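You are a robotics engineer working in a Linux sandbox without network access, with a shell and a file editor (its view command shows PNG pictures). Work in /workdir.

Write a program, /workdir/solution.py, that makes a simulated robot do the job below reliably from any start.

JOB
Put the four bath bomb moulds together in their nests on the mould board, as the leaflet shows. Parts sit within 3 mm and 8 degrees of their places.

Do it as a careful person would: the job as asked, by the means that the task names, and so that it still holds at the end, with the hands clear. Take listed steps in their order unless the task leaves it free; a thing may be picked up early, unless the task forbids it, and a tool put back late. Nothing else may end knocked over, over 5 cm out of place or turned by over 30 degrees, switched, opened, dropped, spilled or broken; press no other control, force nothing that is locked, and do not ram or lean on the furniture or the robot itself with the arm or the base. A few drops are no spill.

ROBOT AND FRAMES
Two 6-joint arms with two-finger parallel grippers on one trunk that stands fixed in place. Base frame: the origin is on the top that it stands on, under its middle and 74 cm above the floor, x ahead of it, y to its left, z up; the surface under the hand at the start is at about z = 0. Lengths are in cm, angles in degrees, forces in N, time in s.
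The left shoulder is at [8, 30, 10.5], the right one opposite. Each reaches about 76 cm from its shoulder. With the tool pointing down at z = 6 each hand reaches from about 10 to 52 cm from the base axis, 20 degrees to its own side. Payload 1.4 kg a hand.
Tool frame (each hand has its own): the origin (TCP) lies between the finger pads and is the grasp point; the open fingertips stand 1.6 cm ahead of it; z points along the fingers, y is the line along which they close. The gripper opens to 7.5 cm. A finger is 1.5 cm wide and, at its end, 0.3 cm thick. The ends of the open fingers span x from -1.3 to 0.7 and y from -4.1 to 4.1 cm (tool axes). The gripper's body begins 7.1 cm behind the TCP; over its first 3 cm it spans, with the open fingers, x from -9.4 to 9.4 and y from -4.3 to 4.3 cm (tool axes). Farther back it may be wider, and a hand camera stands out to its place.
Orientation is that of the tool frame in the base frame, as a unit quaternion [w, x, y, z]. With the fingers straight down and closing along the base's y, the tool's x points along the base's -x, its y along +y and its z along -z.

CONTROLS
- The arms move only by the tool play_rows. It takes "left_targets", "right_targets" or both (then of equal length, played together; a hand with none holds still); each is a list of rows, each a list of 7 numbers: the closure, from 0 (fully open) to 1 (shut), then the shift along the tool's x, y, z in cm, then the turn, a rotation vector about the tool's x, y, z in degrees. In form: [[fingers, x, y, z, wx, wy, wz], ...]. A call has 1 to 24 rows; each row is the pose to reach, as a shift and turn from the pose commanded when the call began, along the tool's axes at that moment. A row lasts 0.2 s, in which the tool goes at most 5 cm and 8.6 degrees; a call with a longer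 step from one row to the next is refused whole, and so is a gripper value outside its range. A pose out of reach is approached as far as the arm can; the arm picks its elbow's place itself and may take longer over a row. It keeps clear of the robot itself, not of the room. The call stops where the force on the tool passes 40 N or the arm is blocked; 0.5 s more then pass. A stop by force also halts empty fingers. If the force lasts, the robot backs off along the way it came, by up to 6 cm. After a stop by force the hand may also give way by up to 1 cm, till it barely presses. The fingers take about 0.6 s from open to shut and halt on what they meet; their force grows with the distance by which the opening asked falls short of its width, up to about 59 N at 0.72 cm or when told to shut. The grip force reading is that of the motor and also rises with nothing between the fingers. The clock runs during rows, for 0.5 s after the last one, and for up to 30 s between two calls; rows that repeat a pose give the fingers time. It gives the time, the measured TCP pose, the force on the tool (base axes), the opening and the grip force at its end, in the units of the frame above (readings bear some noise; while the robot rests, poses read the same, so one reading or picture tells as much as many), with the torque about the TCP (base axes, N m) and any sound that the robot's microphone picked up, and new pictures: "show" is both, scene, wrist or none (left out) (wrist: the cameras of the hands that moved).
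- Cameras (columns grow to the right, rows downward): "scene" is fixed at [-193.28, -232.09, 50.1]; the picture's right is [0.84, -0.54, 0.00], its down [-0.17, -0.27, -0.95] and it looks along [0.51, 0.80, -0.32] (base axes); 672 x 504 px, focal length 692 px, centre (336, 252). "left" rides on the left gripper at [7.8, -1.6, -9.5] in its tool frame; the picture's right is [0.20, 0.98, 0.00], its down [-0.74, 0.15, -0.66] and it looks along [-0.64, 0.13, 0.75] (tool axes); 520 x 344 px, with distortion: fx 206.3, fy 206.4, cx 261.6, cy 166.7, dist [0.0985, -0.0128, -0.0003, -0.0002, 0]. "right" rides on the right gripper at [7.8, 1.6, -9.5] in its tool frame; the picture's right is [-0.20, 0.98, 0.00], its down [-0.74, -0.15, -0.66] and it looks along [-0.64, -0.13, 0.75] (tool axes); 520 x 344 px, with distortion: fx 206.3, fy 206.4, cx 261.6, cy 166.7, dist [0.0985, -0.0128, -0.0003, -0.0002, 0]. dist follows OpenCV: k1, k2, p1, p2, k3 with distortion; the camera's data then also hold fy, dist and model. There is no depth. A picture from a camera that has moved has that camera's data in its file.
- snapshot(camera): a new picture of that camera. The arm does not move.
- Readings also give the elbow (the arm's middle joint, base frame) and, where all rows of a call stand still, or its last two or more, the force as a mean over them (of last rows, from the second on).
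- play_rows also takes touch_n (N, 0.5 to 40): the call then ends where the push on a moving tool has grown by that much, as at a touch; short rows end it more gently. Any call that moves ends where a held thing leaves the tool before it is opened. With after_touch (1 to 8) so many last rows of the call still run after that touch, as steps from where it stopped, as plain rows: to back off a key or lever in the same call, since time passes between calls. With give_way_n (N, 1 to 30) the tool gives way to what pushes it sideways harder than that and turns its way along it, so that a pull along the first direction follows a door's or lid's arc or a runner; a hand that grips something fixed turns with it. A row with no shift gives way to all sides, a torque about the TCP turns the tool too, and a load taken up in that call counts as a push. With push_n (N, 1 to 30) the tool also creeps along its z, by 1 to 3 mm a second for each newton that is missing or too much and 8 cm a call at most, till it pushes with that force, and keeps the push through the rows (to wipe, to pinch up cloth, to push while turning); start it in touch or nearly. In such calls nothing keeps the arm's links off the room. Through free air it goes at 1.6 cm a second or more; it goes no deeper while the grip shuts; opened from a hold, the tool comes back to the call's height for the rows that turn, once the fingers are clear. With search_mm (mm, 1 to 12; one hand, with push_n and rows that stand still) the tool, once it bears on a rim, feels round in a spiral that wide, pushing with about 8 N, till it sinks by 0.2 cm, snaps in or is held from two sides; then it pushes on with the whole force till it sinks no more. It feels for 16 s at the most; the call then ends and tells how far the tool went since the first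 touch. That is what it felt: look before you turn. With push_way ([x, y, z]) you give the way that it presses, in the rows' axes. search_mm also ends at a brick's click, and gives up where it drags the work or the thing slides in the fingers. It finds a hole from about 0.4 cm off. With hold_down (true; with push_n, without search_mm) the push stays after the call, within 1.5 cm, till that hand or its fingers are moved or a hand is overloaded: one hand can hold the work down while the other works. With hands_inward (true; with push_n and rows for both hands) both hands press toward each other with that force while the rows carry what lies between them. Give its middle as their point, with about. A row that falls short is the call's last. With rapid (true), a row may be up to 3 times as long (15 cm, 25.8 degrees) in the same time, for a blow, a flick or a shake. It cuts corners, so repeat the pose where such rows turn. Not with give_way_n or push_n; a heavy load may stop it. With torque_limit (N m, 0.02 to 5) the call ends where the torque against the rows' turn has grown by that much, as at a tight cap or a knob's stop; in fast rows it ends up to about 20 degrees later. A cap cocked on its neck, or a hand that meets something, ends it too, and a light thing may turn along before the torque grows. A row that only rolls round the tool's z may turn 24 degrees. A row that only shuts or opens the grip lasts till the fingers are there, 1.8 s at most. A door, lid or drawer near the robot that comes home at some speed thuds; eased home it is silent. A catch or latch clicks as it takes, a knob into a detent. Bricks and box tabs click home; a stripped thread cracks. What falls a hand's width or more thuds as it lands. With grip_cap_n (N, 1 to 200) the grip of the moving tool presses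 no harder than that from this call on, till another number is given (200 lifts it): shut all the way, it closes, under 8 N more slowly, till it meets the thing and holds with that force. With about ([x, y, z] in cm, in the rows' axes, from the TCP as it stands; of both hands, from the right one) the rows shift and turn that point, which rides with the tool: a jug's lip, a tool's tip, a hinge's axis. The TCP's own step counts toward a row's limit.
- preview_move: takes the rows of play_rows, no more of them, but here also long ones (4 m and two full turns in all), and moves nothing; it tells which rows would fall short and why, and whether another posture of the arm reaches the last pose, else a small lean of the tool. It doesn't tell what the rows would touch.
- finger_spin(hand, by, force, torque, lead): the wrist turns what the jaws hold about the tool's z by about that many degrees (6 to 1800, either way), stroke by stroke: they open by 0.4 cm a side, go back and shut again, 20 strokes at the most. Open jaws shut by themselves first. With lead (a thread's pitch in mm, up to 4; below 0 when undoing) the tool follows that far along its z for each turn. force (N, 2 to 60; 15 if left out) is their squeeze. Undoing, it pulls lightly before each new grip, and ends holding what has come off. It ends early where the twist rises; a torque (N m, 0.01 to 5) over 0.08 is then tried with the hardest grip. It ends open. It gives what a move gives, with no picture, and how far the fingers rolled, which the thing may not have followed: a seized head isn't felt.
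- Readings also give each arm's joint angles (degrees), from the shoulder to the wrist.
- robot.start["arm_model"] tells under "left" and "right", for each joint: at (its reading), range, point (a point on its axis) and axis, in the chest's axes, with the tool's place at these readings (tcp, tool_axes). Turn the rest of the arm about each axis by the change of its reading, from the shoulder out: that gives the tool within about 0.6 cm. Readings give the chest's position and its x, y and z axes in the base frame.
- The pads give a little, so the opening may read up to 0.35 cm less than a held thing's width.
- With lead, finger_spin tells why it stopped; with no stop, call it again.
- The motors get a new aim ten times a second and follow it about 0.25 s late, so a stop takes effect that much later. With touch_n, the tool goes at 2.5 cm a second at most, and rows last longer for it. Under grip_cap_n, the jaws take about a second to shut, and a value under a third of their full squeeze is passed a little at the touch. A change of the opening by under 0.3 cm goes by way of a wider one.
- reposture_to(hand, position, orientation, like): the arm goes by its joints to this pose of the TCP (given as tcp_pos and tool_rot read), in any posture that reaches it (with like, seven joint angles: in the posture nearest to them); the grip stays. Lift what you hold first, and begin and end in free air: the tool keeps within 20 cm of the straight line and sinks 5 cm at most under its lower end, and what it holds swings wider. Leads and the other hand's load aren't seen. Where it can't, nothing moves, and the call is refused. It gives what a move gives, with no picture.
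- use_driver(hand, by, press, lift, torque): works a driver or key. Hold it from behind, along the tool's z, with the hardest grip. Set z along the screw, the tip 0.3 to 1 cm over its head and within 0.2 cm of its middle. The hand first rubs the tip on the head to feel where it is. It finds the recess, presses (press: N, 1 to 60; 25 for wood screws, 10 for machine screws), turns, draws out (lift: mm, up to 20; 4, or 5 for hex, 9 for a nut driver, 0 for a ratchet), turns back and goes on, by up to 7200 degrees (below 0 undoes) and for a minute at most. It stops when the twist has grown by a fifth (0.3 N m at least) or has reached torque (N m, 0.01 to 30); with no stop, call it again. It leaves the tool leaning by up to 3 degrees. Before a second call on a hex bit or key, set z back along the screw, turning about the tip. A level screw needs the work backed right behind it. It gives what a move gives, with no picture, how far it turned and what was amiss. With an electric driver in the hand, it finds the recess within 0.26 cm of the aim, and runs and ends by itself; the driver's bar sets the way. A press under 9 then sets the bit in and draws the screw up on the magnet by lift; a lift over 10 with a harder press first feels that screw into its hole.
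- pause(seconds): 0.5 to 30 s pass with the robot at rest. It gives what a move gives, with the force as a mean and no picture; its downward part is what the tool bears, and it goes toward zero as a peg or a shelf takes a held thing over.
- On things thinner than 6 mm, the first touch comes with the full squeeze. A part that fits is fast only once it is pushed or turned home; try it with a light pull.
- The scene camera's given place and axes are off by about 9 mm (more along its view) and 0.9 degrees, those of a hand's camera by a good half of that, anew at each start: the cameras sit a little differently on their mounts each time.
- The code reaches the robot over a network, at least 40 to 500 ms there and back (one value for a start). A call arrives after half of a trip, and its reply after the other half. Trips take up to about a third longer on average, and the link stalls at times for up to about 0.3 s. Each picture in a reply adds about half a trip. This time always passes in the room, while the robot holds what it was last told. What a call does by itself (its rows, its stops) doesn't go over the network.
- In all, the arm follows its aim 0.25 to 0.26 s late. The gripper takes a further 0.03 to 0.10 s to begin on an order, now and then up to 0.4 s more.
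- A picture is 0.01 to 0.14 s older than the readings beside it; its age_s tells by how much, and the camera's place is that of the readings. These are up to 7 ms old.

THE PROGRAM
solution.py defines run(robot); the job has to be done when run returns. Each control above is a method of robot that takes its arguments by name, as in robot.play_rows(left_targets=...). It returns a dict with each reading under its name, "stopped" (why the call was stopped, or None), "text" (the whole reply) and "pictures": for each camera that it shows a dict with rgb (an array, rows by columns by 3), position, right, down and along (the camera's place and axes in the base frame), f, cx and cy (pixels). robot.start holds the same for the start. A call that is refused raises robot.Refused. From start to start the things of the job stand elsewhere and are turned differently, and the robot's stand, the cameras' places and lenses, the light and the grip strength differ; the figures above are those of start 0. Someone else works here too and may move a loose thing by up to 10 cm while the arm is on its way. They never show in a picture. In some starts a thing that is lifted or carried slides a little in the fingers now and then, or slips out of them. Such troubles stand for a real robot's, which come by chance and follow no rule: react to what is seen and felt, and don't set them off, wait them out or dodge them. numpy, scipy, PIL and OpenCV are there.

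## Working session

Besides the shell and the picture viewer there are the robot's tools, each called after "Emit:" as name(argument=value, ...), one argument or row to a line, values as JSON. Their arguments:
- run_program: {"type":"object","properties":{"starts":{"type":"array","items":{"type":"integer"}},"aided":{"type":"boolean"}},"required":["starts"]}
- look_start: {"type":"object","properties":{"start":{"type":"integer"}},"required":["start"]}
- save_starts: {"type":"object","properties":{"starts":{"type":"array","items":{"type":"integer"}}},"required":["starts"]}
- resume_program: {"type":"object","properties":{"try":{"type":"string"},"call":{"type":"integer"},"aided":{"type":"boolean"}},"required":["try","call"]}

Start 0 reads:
time: 0.0
left_tcp_pos: [30.59, 29.69, 12.62]
left_tool_rot: [-0.009, 0.0, 1.0, -0.003]
left_contact_force: [0.9, 0.3, -0.7]
left_moment: [0.0, -0.02, 0.0]
left_grip_width: 7.49
left_grasp_force: 0.0
left_joint angles: [0.4, 4.7, 0.0, 99.6, 76.7, 89.7, 0.4]
left_elbow: [10.2, 30.01, 36.8]
right_tcp_pos: [39.69, -29.69, 11.84]
right_tool_rot: [-0.017, 0.0, 1.0, 0.002]
right_contact_force: [-0.9, -0.4, 0.6]
right_moment: [0.01, -0.01, 0.0]
right_grip_width: 7.49
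right_grasp_force: 0.1
right_joint angles: [0.4, 26.5, 0.0, 73.6, 81.9, 89.8, 0.4]
right_elbow: [19.79, -29.91, 34.1]
chest position: [0.02, 0.0, 10.49]
chest axes: [[1.0, 0.0, 0.0], [0.0, 1.0, 0.0], [0.0, 0.0, 1.0]]
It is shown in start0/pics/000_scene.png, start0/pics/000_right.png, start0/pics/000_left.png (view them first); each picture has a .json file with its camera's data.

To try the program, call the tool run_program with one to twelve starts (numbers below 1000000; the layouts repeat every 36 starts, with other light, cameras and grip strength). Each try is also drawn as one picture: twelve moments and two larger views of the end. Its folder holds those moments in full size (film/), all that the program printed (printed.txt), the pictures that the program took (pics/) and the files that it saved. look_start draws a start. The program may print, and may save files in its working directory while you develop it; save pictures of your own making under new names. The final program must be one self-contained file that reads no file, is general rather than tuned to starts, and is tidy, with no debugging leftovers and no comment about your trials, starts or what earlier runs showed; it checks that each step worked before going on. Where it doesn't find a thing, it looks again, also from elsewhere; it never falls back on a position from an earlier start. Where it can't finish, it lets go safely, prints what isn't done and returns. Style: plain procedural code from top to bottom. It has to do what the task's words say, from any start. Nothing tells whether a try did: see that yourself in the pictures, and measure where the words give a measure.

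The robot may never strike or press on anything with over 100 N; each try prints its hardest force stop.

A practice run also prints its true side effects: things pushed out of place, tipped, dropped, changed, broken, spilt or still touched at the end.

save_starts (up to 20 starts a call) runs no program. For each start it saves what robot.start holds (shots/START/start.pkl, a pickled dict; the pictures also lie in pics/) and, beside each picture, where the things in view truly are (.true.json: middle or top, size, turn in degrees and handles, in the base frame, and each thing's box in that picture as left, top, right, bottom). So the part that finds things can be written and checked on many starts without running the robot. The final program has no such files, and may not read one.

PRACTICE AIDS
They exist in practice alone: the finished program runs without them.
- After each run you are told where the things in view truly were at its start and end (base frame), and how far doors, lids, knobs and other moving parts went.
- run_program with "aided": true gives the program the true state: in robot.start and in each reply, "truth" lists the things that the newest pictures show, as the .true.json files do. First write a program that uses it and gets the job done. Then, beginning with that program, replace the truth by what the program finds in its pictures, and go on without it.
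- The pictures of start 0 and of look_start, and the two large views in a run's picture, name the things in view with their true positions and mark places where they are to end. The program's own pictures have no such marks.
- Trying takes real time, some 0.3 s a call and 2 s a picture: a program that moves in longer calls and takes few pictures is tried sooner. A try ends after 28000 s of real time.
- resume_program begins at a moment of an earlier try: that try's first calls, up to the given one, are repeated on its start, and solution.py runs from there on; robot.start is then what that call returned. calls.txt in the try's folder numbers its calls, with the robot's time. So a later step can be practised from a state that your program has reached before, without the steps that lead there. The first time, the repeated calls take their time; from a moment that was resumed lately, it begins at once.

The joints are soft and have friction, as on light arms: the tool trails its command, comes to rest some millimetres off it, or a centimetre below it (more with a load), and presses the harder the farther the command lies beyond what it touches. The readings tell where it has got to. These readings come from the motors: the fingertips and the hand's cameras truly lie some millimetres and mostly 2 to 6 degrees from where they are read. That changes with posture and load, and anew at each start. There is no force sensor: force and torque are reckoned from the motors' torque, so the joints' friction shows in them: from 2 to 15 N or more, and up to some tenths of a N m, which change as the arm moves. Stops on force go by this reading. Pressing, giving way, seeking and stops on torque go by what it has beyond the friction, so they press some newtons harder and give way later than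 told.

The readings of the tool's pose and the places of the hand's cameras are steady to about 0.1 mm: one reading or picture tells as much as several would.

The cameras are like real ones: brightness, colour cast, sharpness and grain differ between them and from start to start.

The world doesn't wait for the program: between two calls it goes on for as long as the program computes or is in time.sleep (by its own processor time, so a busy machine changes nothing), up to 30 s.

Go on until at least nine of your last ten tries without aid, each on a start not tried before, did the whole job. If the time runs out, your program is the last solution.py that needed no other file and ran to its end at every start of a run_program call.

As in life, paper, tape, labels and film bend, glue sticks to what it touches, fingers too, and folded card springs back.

```bash
cd /workdir; ls -laR . | head -60; for f in start0/pics/*.json; do echo $f; cat $f; echo; done; nproc; free -g; python3 -c "import cv2, scipy, numpy; print(cv2.__version__, scipy.__version__, numpy.__version__)"; pip list 2>/dev/null
```

```text
.:
total 16
drwxr-xr-x  4 agent agent 4096 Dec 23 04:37 .
drwxr-xr-x 22 root  root  4096 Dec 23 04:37 ..
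drwxr-xr-x  2 agent agent 4096 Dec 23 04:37 pics
drwxr-xr-x  3 agent agent 4096 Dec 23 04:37 start0

./pics:
total 8
drwxr-xr-x 2 agent agent 4096 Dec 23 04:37 .
drwxr-xr-x 4 agent agent 4096 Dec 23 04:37 ..

./start0:
total 12
drwxr-xr-x 3 agent agent 4096 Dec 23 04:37 .
drwxr-xr-x 4 agent agent 4096 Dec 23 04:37 ..
drwxr-xr-x 2 agent agent 4096 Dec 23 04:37 pics

./start0/pics:
total 940
drwxr-xr-x 2 agent agent   4096 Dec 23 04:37 .
drwxr-xr-x 3 agent agent   4096 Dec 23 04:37 ..
-rw-r--r-- 1 agent agent    274 Jan  1  1970 000_left.json
-rw-r--r-- 1 agent agent 234663 Jan  1  1970 000_left.png
-rw-r--r-- 1 agent agent    276 Jan  1  1970 000_right.json
-rw-r--r-- 1 agent agent 246019 Jan  1  1970 000_right.png
-rw-r--r-- 1 agent agent    198 Jan  1  1970 000_scene.json
-rw-r--r-- 1 agent agent 450715 Jan  1  1970 000_scene.png
start0/pics/000_left.json
{"position": [23.04, 28.06, 22.31], "right": [-0.2026, 0.9792, -0.0001], "down": [0.7504, 0.1553, 0.6425], "along": [0.6293, 0.13, -0.7662], "f": 206.3, "cx": 261.6, "cy": 166.7, "fy": 206.4, "dist": [0.0985, -0.0128, -0.0003, -0.0002, 0], "model": "radial", "age_s": 0.045}
start0/pics/000_right.json
{"position": [32.24, -28.11, 21.65], "right": [0.2029, 0.9792, -0.0033], "down": [0.7622, -0.1559, 0.6282], "along": [0.6146, -0.13, -0.7781], "f": 206.3, "cx": 261.6, "cy": 166.7, "fy": 206.4, "dist": [0.0985, -0.0128, -0.0003, -0.0002, 0], "model": "radial", "age_s": 0.044}
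start0/pics/000_scene.json
{"position": [-193.28, -232.09, 50.1], "right": [0.8407, -0.5415, 0.0], "down": [-0.1712, -0.2658, -0.9487], "along": [0.5137, 0.7976, -0.3162], "f": 692.4, "cx": 336.0, "cy": 252.0, "age_s": 0.105}
2
               total        used        free      shared  buff/cache   available
Mem:               3           0           3           0           0           3
Swap:              0           0           0
4.12.0 1.16.1 2.3.5
```

View /workdir/start0/pics/000_scene.png

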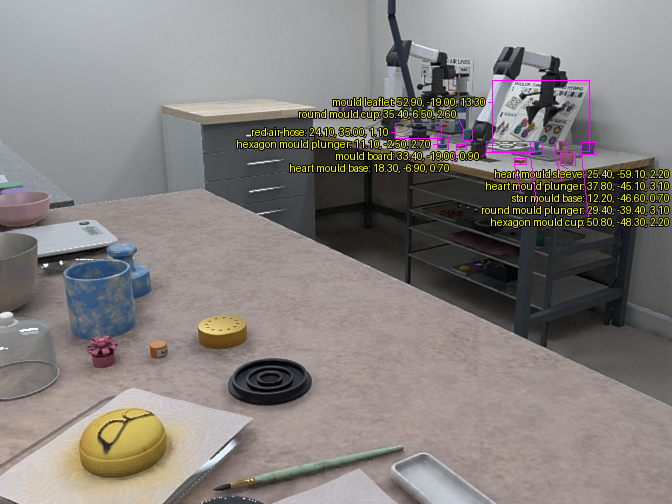

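View /workdir/start0/pics/000_right.png

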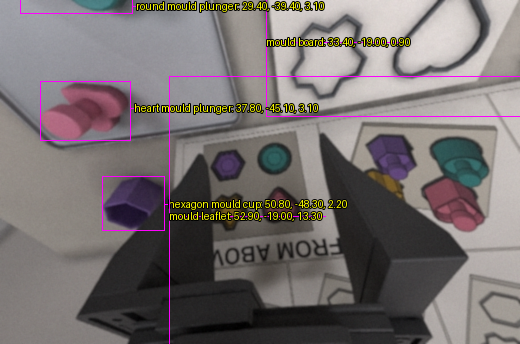

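View /workdir/start0/pics/000_left.png

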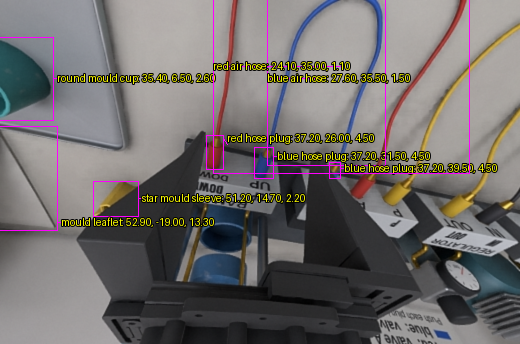

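Emit:
save_starts(
  starts=[0,1,2,3,4,5,6,7,8,9,10,11,12,13,14,15,16,17,18,19],
)

```text
shots/0: start.pkl, pics/000_scene.true.json, pics/000_right.true.json, pics/000_left.true.json
shots/1: start.pkl, pics/000_scene.true.json, pics/000_right.true.json, pics/000_left.true.json
shots/2: start.pkl, pics/000_scene.true.json, pics/000_right.true.json, pics/000_left.true.json
shots/3: start.pkl, pics/000_scene.true.json, pics/000_right.true.json, pics/000_left.true.json
shots/4: start.pkl, pics/000_scene.true.json, pics/000_right.true.json, pics/000_left.true.json
shots/5: start.pkl, pics/000_scene.true.json, pics/000_right.true.json, pics/000_left.true.json
shots/6: start.pkl, pics/000_scene.true.json, pics/000_right.true.json, pics/000_left.true.json
shots/7: start.pkl, pics/000_scene.true.json, pics/000_right.true.json, pics/000_left.true.json
shots/8: start.pkl, pics/000_scene.true.json, pics/000_right.true.json, pics/000_left.true.json
shots/9: start.pkl, pics/000_scene.true.json, pics/000_right.true.json, pics/000_left.true.json
shots/10: start.pkl, pics/000_scene.true.json, pics/000_right.true.json, pics/000_left.true.json
shots/11: start.pkl, pics/000_scene.true.json, pics/000_right.true.json, pics/000_left.true.json
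shots/12: start.pkl, pics/000_scene.true.json, pics/000_right.true.json, pics/000_left.true.json
shots/13: start.pkl, pics/000_scene.true.json, pics/000_right.true.json, pics/000_left.true.json
shots/14: start.pkl, pics/000_scene.true.json, pics/000_right.true.json, pics/000_left.true.json
shots/15: start.pkl, pics/000_scene.true.json, pics/000_right.true.json, pics/000_left.true.json
shots/16: start.pkl, pics/000_scene.true.json, pics/000_right.true.json, pics/000_left.true.json
shots/17: start.pkl, pics/000_scene.true.json, pics/000_right.true.json, pics/000_left.true.json
shots/18: start.pkl, pics/000_scene.true.json, pics/000_right.true.json, pics/000_left.true.json
shots/19: start.pkl, pics/000_scene.true.json, pics/000_right.true.json, pics/000_left.true.json
```

Emit:
look_start(
  start=1,
)

```text
time: 0.0
left_tcp_pos: [30.58, 29.7, 12.58]
left_tool_rot: [-0.009, 0.0, 1.0, -0.002]
left_contact_force: [0.4, -0.6, -0.4]
left_moment: [0.0, 0.03, 0.01]
left_grip_width: 7.49
left_grasp_force: 0.0
left_joint angles: [0.5, 4.8, 0.0, 99.6, 76.7, 89.8, 0.4]
left_elbow: [10.2, 29.98, 36.78]
right_tcp_pos: [18.73, -62.84, 11.79]
right_tool_rot: [-0.001, 0.002, 1.0, -0.007]
right_contact_force: [0.6, 0.0, -1.0]
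right_moment: [-0.05, -0.01, 0.0]
right_grip_width: 7.49
right_grasp_force: 0.2
right_joint angles: [-62.2, 21.2, 0.0, 81.0, 77.1, 90.5, -62.0]
right_elbow: [11.39, -40.21, 35.08]
chest position: [0.0, 0.01, 10.52]
chest axes: [[1.0, 0.0, 0.0], [0.0, 1.0, 0.0], [0.0, 0.0, 1.0]]
pictures: runs/002_start1/pics/000_scene.png, runs/002_start1/pics/000_right.png, runs/002_start1/pics/000_left.png
```

```bash
cd /workdir; for f in shots/0/pics/*.true.json; do echo $f; cat $f; echo; done; python3 -c "
import pickle
d=pickle.load(open('shots/0/start.pkl','rb'))
for k,v in d.items():
    if k!='pictures': print(k,':',v)
for k,v in d['pictures'].items():
    print(k,{a:(b if a!='rgb' else b.shape) for a,b in v.items()})
"
```

```text
shots/0/pics/000_left.true.json
{"time_s": 0.0, "things": [{"name": "mould board", "centre": [33.4, -19.0, 0.9], "size": [17.6, 17.6, 1.7], "yaw": -90.0, "tilt": 0, "foot_top_z": [0.0, 1.7]}, {"name": "heart mould base", "centre": [18.3, -6.9, 0.7], "size": [4.8, 4.3, 1.4], "yaw": 63.0, "tilt": 0, "foot_top_z": [0.0, 1.4]}, {"name": "heart mould sleeve", "centre": [25.4, -59.1, 2.2], "size": [5.5, 5.1, 4.4], "yaw": -20.0, "tilt": 0, "foot_top_z": [0.0, 4.4]}, {"name": "heart mould plunger", "centre": [37.8, -45.1, 3.1], "size": [4.8, 4.3, 5.4], "yaw": -53.0, "tilt": 0, "foot_top_z": [0.4, 5.8]}, {"name": "star mould base", "centre": [12.2, -46.6, 0.7], "size": [4.7, 4.5, 1.4], "yaw": -138.0, "tilt": 0, "foot_top_z": [0.0, 1.4]}, {"name": "star mould sleeve", "centre": [51.2, 14.7, 2.2], "size": [5.5, 5.3, 4.4], "yaw": 46.0, "tilt": 0, "foot_top_z": [0.0, 4.4], "box": [93, 181, 138, 216]}, {"name": "round mould cup", "centre": [35.4, 6.5, 2.6], "size": [5.4, 5.4, 4.4], "yaw": 95.0, "tilt": 0, "foot_top_z": [0.4, 4.8], "box": [-26, 37, 53, 120]}, {"name":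 "round mould plunger", "centre": [29.4, -39.4, 3.1], "size": [4.7, 4.7, 5.4], "yaw": -54.0, "tilt": 0, "foot_top_z": [0.4, 5.8]}, {"name": "hexagon mould cup", "centre": [50.8, -48.3, 2.2], "size": [5.8, 5.1, 4.4], "yaw": 156.0, "tilt": 0, "foot_top_z": [0.0, 4.4]}, {"name": "hexagon mould plunger", "centre": [11.1, -2.5, 2.7], "size": [5.0, 4.3, 5.4], "yaw": -82.0, "tilt": 0, "foot_top_z": [0.0, 5.4]}, {"name": "blue hose plug", "centre": [37.2, 31.5, 4.5], "size": [1.5, 1.5, 5.0], "yaw": -90.0, "tilt": 90, "foot_top_z": [3.8, 5.3], "box": [254, 147, 273, 178]}, {"name": "red hose plug", "centre": [37.2, 26.0, 4.5], "size": [1.5, 1.5, 5.0], "yaw": -90.0, "tilt": 90, "foot_top_z": [3.8, 5.3], "box": [206, 135, 223, 169]}, {"name": "blue air hose", "centre": [27.6, 35.5, 1.5], "corners": [[22.1, 37.8, 0.2], [22.4, 32.8, 0.2], [34.9, 31.5, 4.5], [34.9, 39.5, 4.5]], "top_z": 4.5, "box": [267, -11, 385, 165]}, {"name": "blue hose plug", "centre": [37.2, 39.5, 4.5], "size": [1.5, 1.5, 5.0], "yaw": -90.0, "tilt": 90, "foot_top_z": [3.8, 5.3], "box": [329, 162, 340, 178]}, {"name": "red air hose", "centre": [24.1, 35.0, 1.1], "corners": [[19.4, 43.2, 0.2], [18.9, 27.5, 0.2], [34.9, 26.0, 4.5], [34.9, 44.0, 4.5]], "top_z": 4.5, "box": [213, -22, 469, 173]}, {"name": "mould leaflet", "centre": [52.9, -19.0, 13.3], "size": [42.0, 19.3, 26.5], "yaw": -90.0, "tilt": 0, "foot_top_z": [0.0, 26.5], "box": [-22, 126, 57, 230]}]}
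shots/0/pics/000_right.true.json
{"time_s": 0.0, "things": [{"name": "mould board", "centre": [33.4, -19.0, 0.9], "size": [17.6, 17.6, 1.7], "yaw": -90.0, "tilt": 0, "foot_top_z": [0.0, 1.7], "box": [266, -26, 532, 116]}, {"name": "heart mould base", "centre": [18.3, -6.9, 0.7], "size": [4.8, 4.3, 1.4], "yaw": 63.0, "tilt": 0, "foot_top_z": [0.0, 1.4]}, {"name": "heart mould sleeve", "centre": [25.4, -59.1, 2.2], "size": [5.5, 5.1, 4.4], "yaw": -20.0, "tilt": 0, "foot_top_z": [0.0, 4.4]}, {"name": "heart mould plunger", "centre": [37.8, -45.1, 3.1], "size": [4.8, 4.3, 5.4], "yaw": -53.0, "tilt": 0, "foot_top_z": [0.4, 5.8], "box": [40, 81, 130, 140]}, {"name": "star mould base", "centre": [12.2, -46.6, 0.7], "size": [4.7, 4.5, 1.4], "yaw": -138.0, "tilt": 0, "foot_top_z": [0.0, 1.4]}, {"name": "star mould sleeve", "centre": [51.2, 14.7, 2.2], "size": [5.5, 5.3, 4.4], "yaw": 46.0, "tilt": 0, "foot_top_z": [0.0, 4.4]}, {"name": "round mould cup", "centre": [35.4, 6.5, 2.6], "size": [5.4, 5.4, 4.4], "yaw": 95.0, "tilt": 0, "foot_top_z": [0.4, 4.8]}, {"name": "round mould plunger", "centre": [29.4, -39.4, 3.1], "size": [4.7, 4.7, 5.4], "yaw": -54.0, "tilt": 0, "foot_top_z": [0.4, 5.8], "box": [20, -24, 132, 13]}, {"name": "hexagon mould cup", "centre": [50.8, -48.3, 2.2], "size": [5.8, 5.1, 4.4], "yaw": 156.0, "tilt": 0, "foot_top_z": [0.0, 4.4], "box": [102, 176, 164, 230]}, {"name": "hexagon mould plunger", "centre": [11.1, -2.5, 2.7], "size": [5.0, 4.3, 5.4], "yaw": -82.0, "tilt": 0, "foot_top_z": [0.0, 5.4]}, {"name": "blue hose plug", "centre": [37.2, 31.5, 4.5], "size": [1.5, 1.5, 5.0], "yaw": -90.0, "tilt": 90, "foot_top_z": [3.8, 5.3]}, {"name": "red hose plug", "centre": [37.2, 26.0, 4.5], "size": [1.5, 1.5, 5.0], "yaw": -90.0, "tilt": 90, "foot_top_z": [3.8, 5.3]},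 {"name": "blue air hose", "centre": [27.6, 35.5, 1.5], "corners": [[22.1, 37.8, 0.2], [22.4, 32.8, 0.2], [34.9, 31.5, 4.5], [34.9, 39.5, 4.5]], "top_z": 4.5}, {"name": "blue hose plug", "centre": [37.2, 39.5, 4.5], "size": [1.5, 1.5, 5.0], "yaw": -90.0, "tilt": 90, "foot_top_z": [3.8, 5.3]}, {"name": "red air hose", "centre": [24.1, 35.0, 1.1], "corners": [[19.4, 43.2, 0.2], [18.9, 27.5, 0.2], [34.9, 26.0, 4.5], [34.9, 44.0, 4.5]], "top_z": 4.5}, {"name": "mould leaflet", "centre": [52.9, -19.0, 13.3], "size": [42.0, 19.3, 26.5], "yaw": -90.0, "tilt": 0, "foot_top_z": [0.0, 26.5], "box": [169, 76, 553, 361]}]}
shots/0/pics/000_scene.true.json
{"time_s": 0.0, "things": [{"name": "mould board", "centre": [33.4, -19.0, 0.9], "size": [17.6, 17.6, 1.7], "yaw": -90.0, "tilt": 0, "foot_top_z": [0.0, 1.7], "box": [486, 141, 534, 152]}, {"name": "heart mould base", "centre": [18.3, -6.9, 0.7], "size": [4.8, 4.3, 1.4], "yaw": 63.0, "tilt": 0, "foot_top_z": [0.0, 1.4], "box": [456, 144, 466, 149]}, {"name": "heart mould sleeve", "centre": [25.4, -59.1, 2.2], "size": [5.5, 5.1, 4.4], "yaw": -20.0, "tilt": 0, "foot_top_z": [0.0, 4.4], "box": [560, 151, 575, 165]}, {"name": "heart mould plunger", "centre": [37.8, -45.1, 3.1], "size": [4.8, 4.3, 5.4], "yaw": -53.0, "tilt": 0, "foot_top_z": [0.4, 5.8], "box": [555, 141, 567, 155]}, {"name": "star mould base", "centre": [12.2, -46.6, 0.7], "size": [4.7, 4.5, 1.4], "yaw": -138.0, "tilt": 0, "foot_top_z": [0.0, 1.4], "box": [514, 158, 526, 164]}, {"name": "star mould sleeve", "centre": [51.2, 14.7, 2.2], "size": [5.5, 5.3, 4.4], "yaw": 46.0, "tilt": 0, "foot_top_z": [0.0, 4.4]}, {"name": "round mould cup", "centre": [35.4, 6.5, 2.6], "size": [5.4, 5.4, 4.4], "yaw": 95.0, "tilt": 0, "foot_top_z": [0.4, 4.8], "box": [463, 129, 472, 140]}, {"name":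 "round mould plunger", "centre": [29.4, -39.4, 3.1], "size": [4.7, 4.7, 5.4], "yaw": -54.0, "tilt": 0, "foot_top_z": [0.4, 5.8], "box": [530, 141, 542, 155]}, {"name": "hexagon mould cup", "centre": [50.8, -48.3, 2.2], "size": [5.8, 5.1, 4.4], "yaw": 156.0, "tilt": 0, "foot_top_z": [0.0, 4.4], "box": [581, 142, 595, 154]}, {"name": "hexagon mould plunger", "centre": [11.1, -2.5, 2.7], "size": [5.0, 4.3, 5.4], "yaw": -82.0, "tilt": 0, "foot_top_z": [0.0, 5.4], "box": [437, 135, 448, 149]}, {"name": "blue hose plug", "centre": [37.2, 31.5, 4.5], "size": [1.5, 1.5, 5.0], "yaw": -90.0, "tilt": 90, "foot_top_z": [3.8, 5.3]}, {"name": "red hose plug", "centre": [37.2, 26.0, 4.5], "size": [1.5, 1.5, 5.0], "yaw": -90.0, "tilt": 90, "foot_top_z": [3.8, 5.3]}, {"name": "blue air hose", "centre": [27.6, 35.5, 1.5], "corners": [[22.1, 37.8, 0.2], [22.4, 32.8, 0.2], [34.9, 31.5, 4.5], [34.9, 39.5, 4.5]], "top_z": 4.5}, {"name": "blue hose plug", "centre": [37.2, 39.5, 4.5], "size": [1.5, 1.5, 5.0], "yaw": -90.0, "tilt": 90, "foot_top_z": [3.8, 5.3]}, {"name": "red air hose", "centre": [24.1, 35.0, 1.1], "corners": [[19.4, 43.2, 0.2], [18.9, 27.5, 0.2], [34.9, 26.0, 4.5], [34.9, 44.0, 4.5]], "top_z": 4.5, "box": [395, 123, 441, 138]}, {"name": "mould leaflet", "centre": [52.9, -19.0, 13.3], "size": [42.0, 19.3, 26.5], "yaw": -90.0, "tilt": 0, "foot_top_z": [0.0, 26.5], "box": [492, 80, 589, 151]}]}
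stopped : None
text : time: 0.0
left_tcp_pos: [30.59, 29.69, 12.62]
left_tool_rot: [-0.009, 0.0, 1.0, -0.003]
left_contact_force: [0.9, 0.3, -0.7]
left_moment: [0.0, -0.02, 0.0]
left_grip_width: 7.49
left_grasp_force: 0.0
left_joint angles: [0.4, 4.7, 0.0, 99.6, 76.7, 89.7, 0.4]
left_elbow: [10.2, 30.01, 36.8]
right_tcp_pos: [39.69, -29.69, 11.84]
right_tool_rot: [-0.017, 0.0, 1.0, 0.002]
right_contact_force: [-0.9, -0.4, 0.6]
right_moment: [0.01, -0.01, 0.0]
right_grip_width: 7.49
right_grasp_force: 0.1
right_joint angles: [0.4, 26.5, 0.0, 73.6, 81.9, 89.8, 0.4]
right_elbow: [19.79, -29.91, 34.1]
chest position: [0.02, 0.0, 10.49]
chest axes: [[1.0, 0.0, 0.0], [0.0, 1.0, 0.0], [0.0, 0.0, 1.0]]
time : 0.0
left_tcp_pos : [30.59, 29.69, 12.62]
left_tool_rot : [-0.009, 0.0, 1.0, -0.003]
left_contact_force : [0.9, 0.3, -0.7]
left_moment : [0.0, -0.02, 0.0]
left_grip_width : 7.49
left_grasp_force : 0.0
left_joint angles : [0.4, 4.7, 0.0, 99.6, 76.7, 89.7, 0.4]
left_elbow : [10.2, 30.01, 36.8]
right_tcp_pos : [39.69, -29.69, 11.84]
right_tool_rot : [-0.017, 0.0, 1.0, 0.002]
right_contact_force : [-0.9, -0.4, 0.6]
right_moment : [0.01, -0.01, 0.0]
right_grip_width : 7.49
right_grasp_force : 0.1
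right_joint angles : [0.4, 26.5, 0.0, 73.6, 81.9, 89.8, 0.4]
right_elbow : [19.79, -29.91, 34.1]
chest position : [0.02, 0.0, 10.49]
chest axes : [[1.0, 0.0, 0.0], [0.0, 1.0, 0.0], [0.0, 0.0, 1.0]]
arm_model : {'left': {'at': [0.44, 4.74, 0.0, 99.56, 76.68, 89.72, 0.4], 'range': [[-148.0, 173.0], [-88.0, 118.0], [0.0, 0.0], [2.0, 175.0], [-88.0, 88.0], [2.0, 178.0], [-118.0, 118.0]], 'point': [[6.0, 30.0, -4.09], [8.0, 29.98, 0.0], [8.0, 29.98, 0.0], [10.18, 29.97, 26.31], [35.4, 29.77, 26.08], [39.23, 29.74, 18.61], [35.22, 29.76, 15.15]], 'axis': [[0.0, 0.0, -1.0], [0.0077, 1.0, 0.0], [0.0, 0.0, 0.0], [0.0077, 1.0, 0.0], [0.0077, 1.0, 0.0], [0.9998, -0.0077, -0.0171], [0.0171, 0.0048, 0.9998]], 'slides': [False, False, False, False, False, False, False], 'tcp': [30.59, 29.7, 2.12], 'tool_axes': [[-0.9999, 0.0008, 0.0171], [0.0007, 1.0, -0.0048], [-0.0171, -0.0048, -0.9998]]}, 'right': {'at': [0.39, 26.51, 0.0, 73.64, 81.89, 89.79, 0.42], 'range': [[-148.0, 173.0], [-88.0, 118.0], [0.0, 0.0], [2.0, 175.0], [-88.0, 88.0], [2.0, 178.0], [-118.0, 118.0]], 'point': [[6.0, -30.0, -4.09], [8.0, -29.98, 0.0], [8.0, -29.98, 0.0], [19.79, -29.9, 23.63], [44.96, -29.73, 25.21], [48.64, -29.71, 17.68], [44.57, -29.72, 14.29]], 'axis': [[0.0, 0.0, 1.0], [-0.0069, 1.0, 0.0], [0.0, 0.0, 0.0], [-0.0069, 1.0, 0.0], [-0.0069, 1.0, 0.0], [-0.9993, -0.0069, 0.0357], [-0.0357, 0.0034, -0.9994]], 'slides': [False, False, False, False, False, False, False], 'tcp': [39.7, -29.68, 1.35], 'tool_axes': [[-0.9994, 0.0004, 0.0357], [0.0006, 1.0, 0.0034], [-0.0357, 0.0034, -0.9994]]}}
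scene {'position': array([-193.28, -232.09,   50.1 ]), 'right': array([ 0.8407, -0.5415,  0.    ]), 'down': array([-0.1712, -0.2658, -0.9487]), 'along': array([ 0.5137,  0.7976, -0.3162]), 'f': 692.4, 'cx': 336.0, 'cy': 252.0, 'age_s': 0.105, 'rgb': (504, 672, 3)}
right {'position': array([ 32.24, -28.11,  21.65]), 'right': array([ 0.2029,  0.9792, -0.0033]), 'down': array([ 0.7622, -0.1559,  0.6282]), 'along': array([ 0.6146, -0.13  , -0.7781]), 'f': 206.3, 'cx': 261.6, 'cy': 166.7, 'fy': 206.4, 'dist': array([ 0.0985, -0.0128, -0.0003, -0.0002,  0.    ]), 'model': 'radial', 'age_s': 0.044, 'rgb': (344, 520, 3)}
left {'position': array([23.04, 28.06, 22.31]), 'right': array([-2.026e-01,  9.792e-01, -1.000e-04]), 'down': array([0.7504, 0.1553, 0.6425]), 'along': array([ 0.6293,  0.13  , -0.7662]), 'f': 206.3, 'cx': 261.6, 'cy': 166.7, 'fy': 206.4, 'dist': array([ 0.0985, -0.0128, -0.0003, -0.0002,  0.    ]), 'model': 'radial', 'age_s': 0.045, 'rgb': (344, 520, 3)}
```

View /workdir/runs/002_start1/pics/000_scene.png

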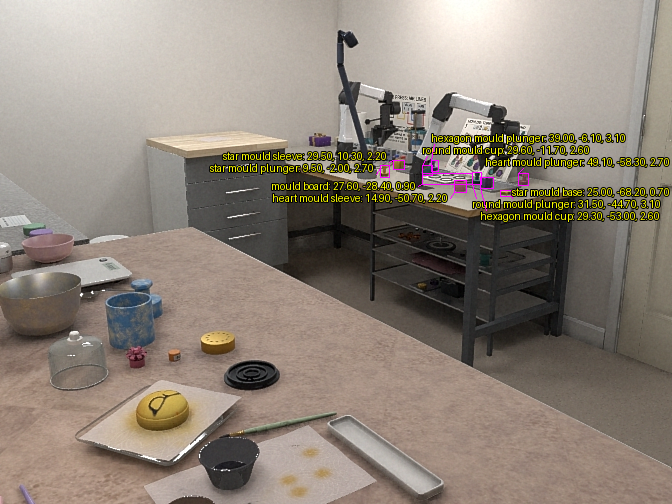

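View /workdir/runs/002_start1/pics/000_right.png

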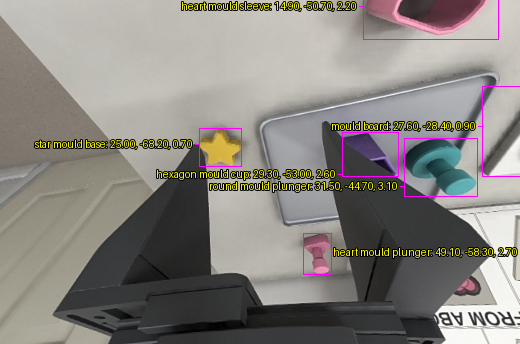

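Emit:
save_starts(
  starts=[20,21,22,23,24,25,26,27,28,29,30,31,32,33,34,35],
)

```text
shots/20: start.pkl, pics/000_scene.true.json, pics/000_right.true.json, pics/000_left.true.json
shots/21: start.pkl, pics/000_scene.true.json, pics/000_right.true.json, pics/000_left.true.json
shots/22: start.pkl, pics/000_scene.true.json, pics/000_right.true.json, pics/000_left.true.json
shots/23: start.pkl, pics/000_scene.true.json, pics/000_right.true.json, pics/000_left.true.json
shots/24: start.pkl, pics/000_scene.true.json, pics/000_right.true.json, pics/000_left.true.json
shots/25: start.pkl, pics/000_scene.true.json, pics/000_right.true.json, pics/000_left.true.json
shots/26: start.pkl, pics/000_scene.true.json, pics/000_right.true.json, pics/000_left.true.json
shots/27: start.pkl, pics/000_scene.true.json, pics/000_right.true.json, pics/000_left.true.json
shots/28: start.pkl, pics/000_scene.true.json, pics/000_right.true.json, pics/000_left.true.json
shots/29: start.pkl, pics/000_scene.true.json, pics/000_right.true.json, pics/000_left.true.json
shots/30: start.pkl, pics/000_scene.true.json, pics/000_right.true.json, pics/000_left.true.json
shots/31: start.pkl, pics/000_scene.true.json, pics/000_right.true.json, pics/000_left.true.json
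shots/32: start.pkl, pics/000_scene.true.json, pics/000_right.true.json, pics/000_left.true.json
shots/33: start.pkl, pics/000_scene.true.json, pics/000_right.true.json, pics/000_left.true.json
shots/34: start.pkl, pics/000_scene.true.json, pics/000_right.true.json, pics/000_left.true.json
shots/35: start.pkl, pics/000_scene.true.json, pics/000_right.true.json, pics/000_left.true.json
```

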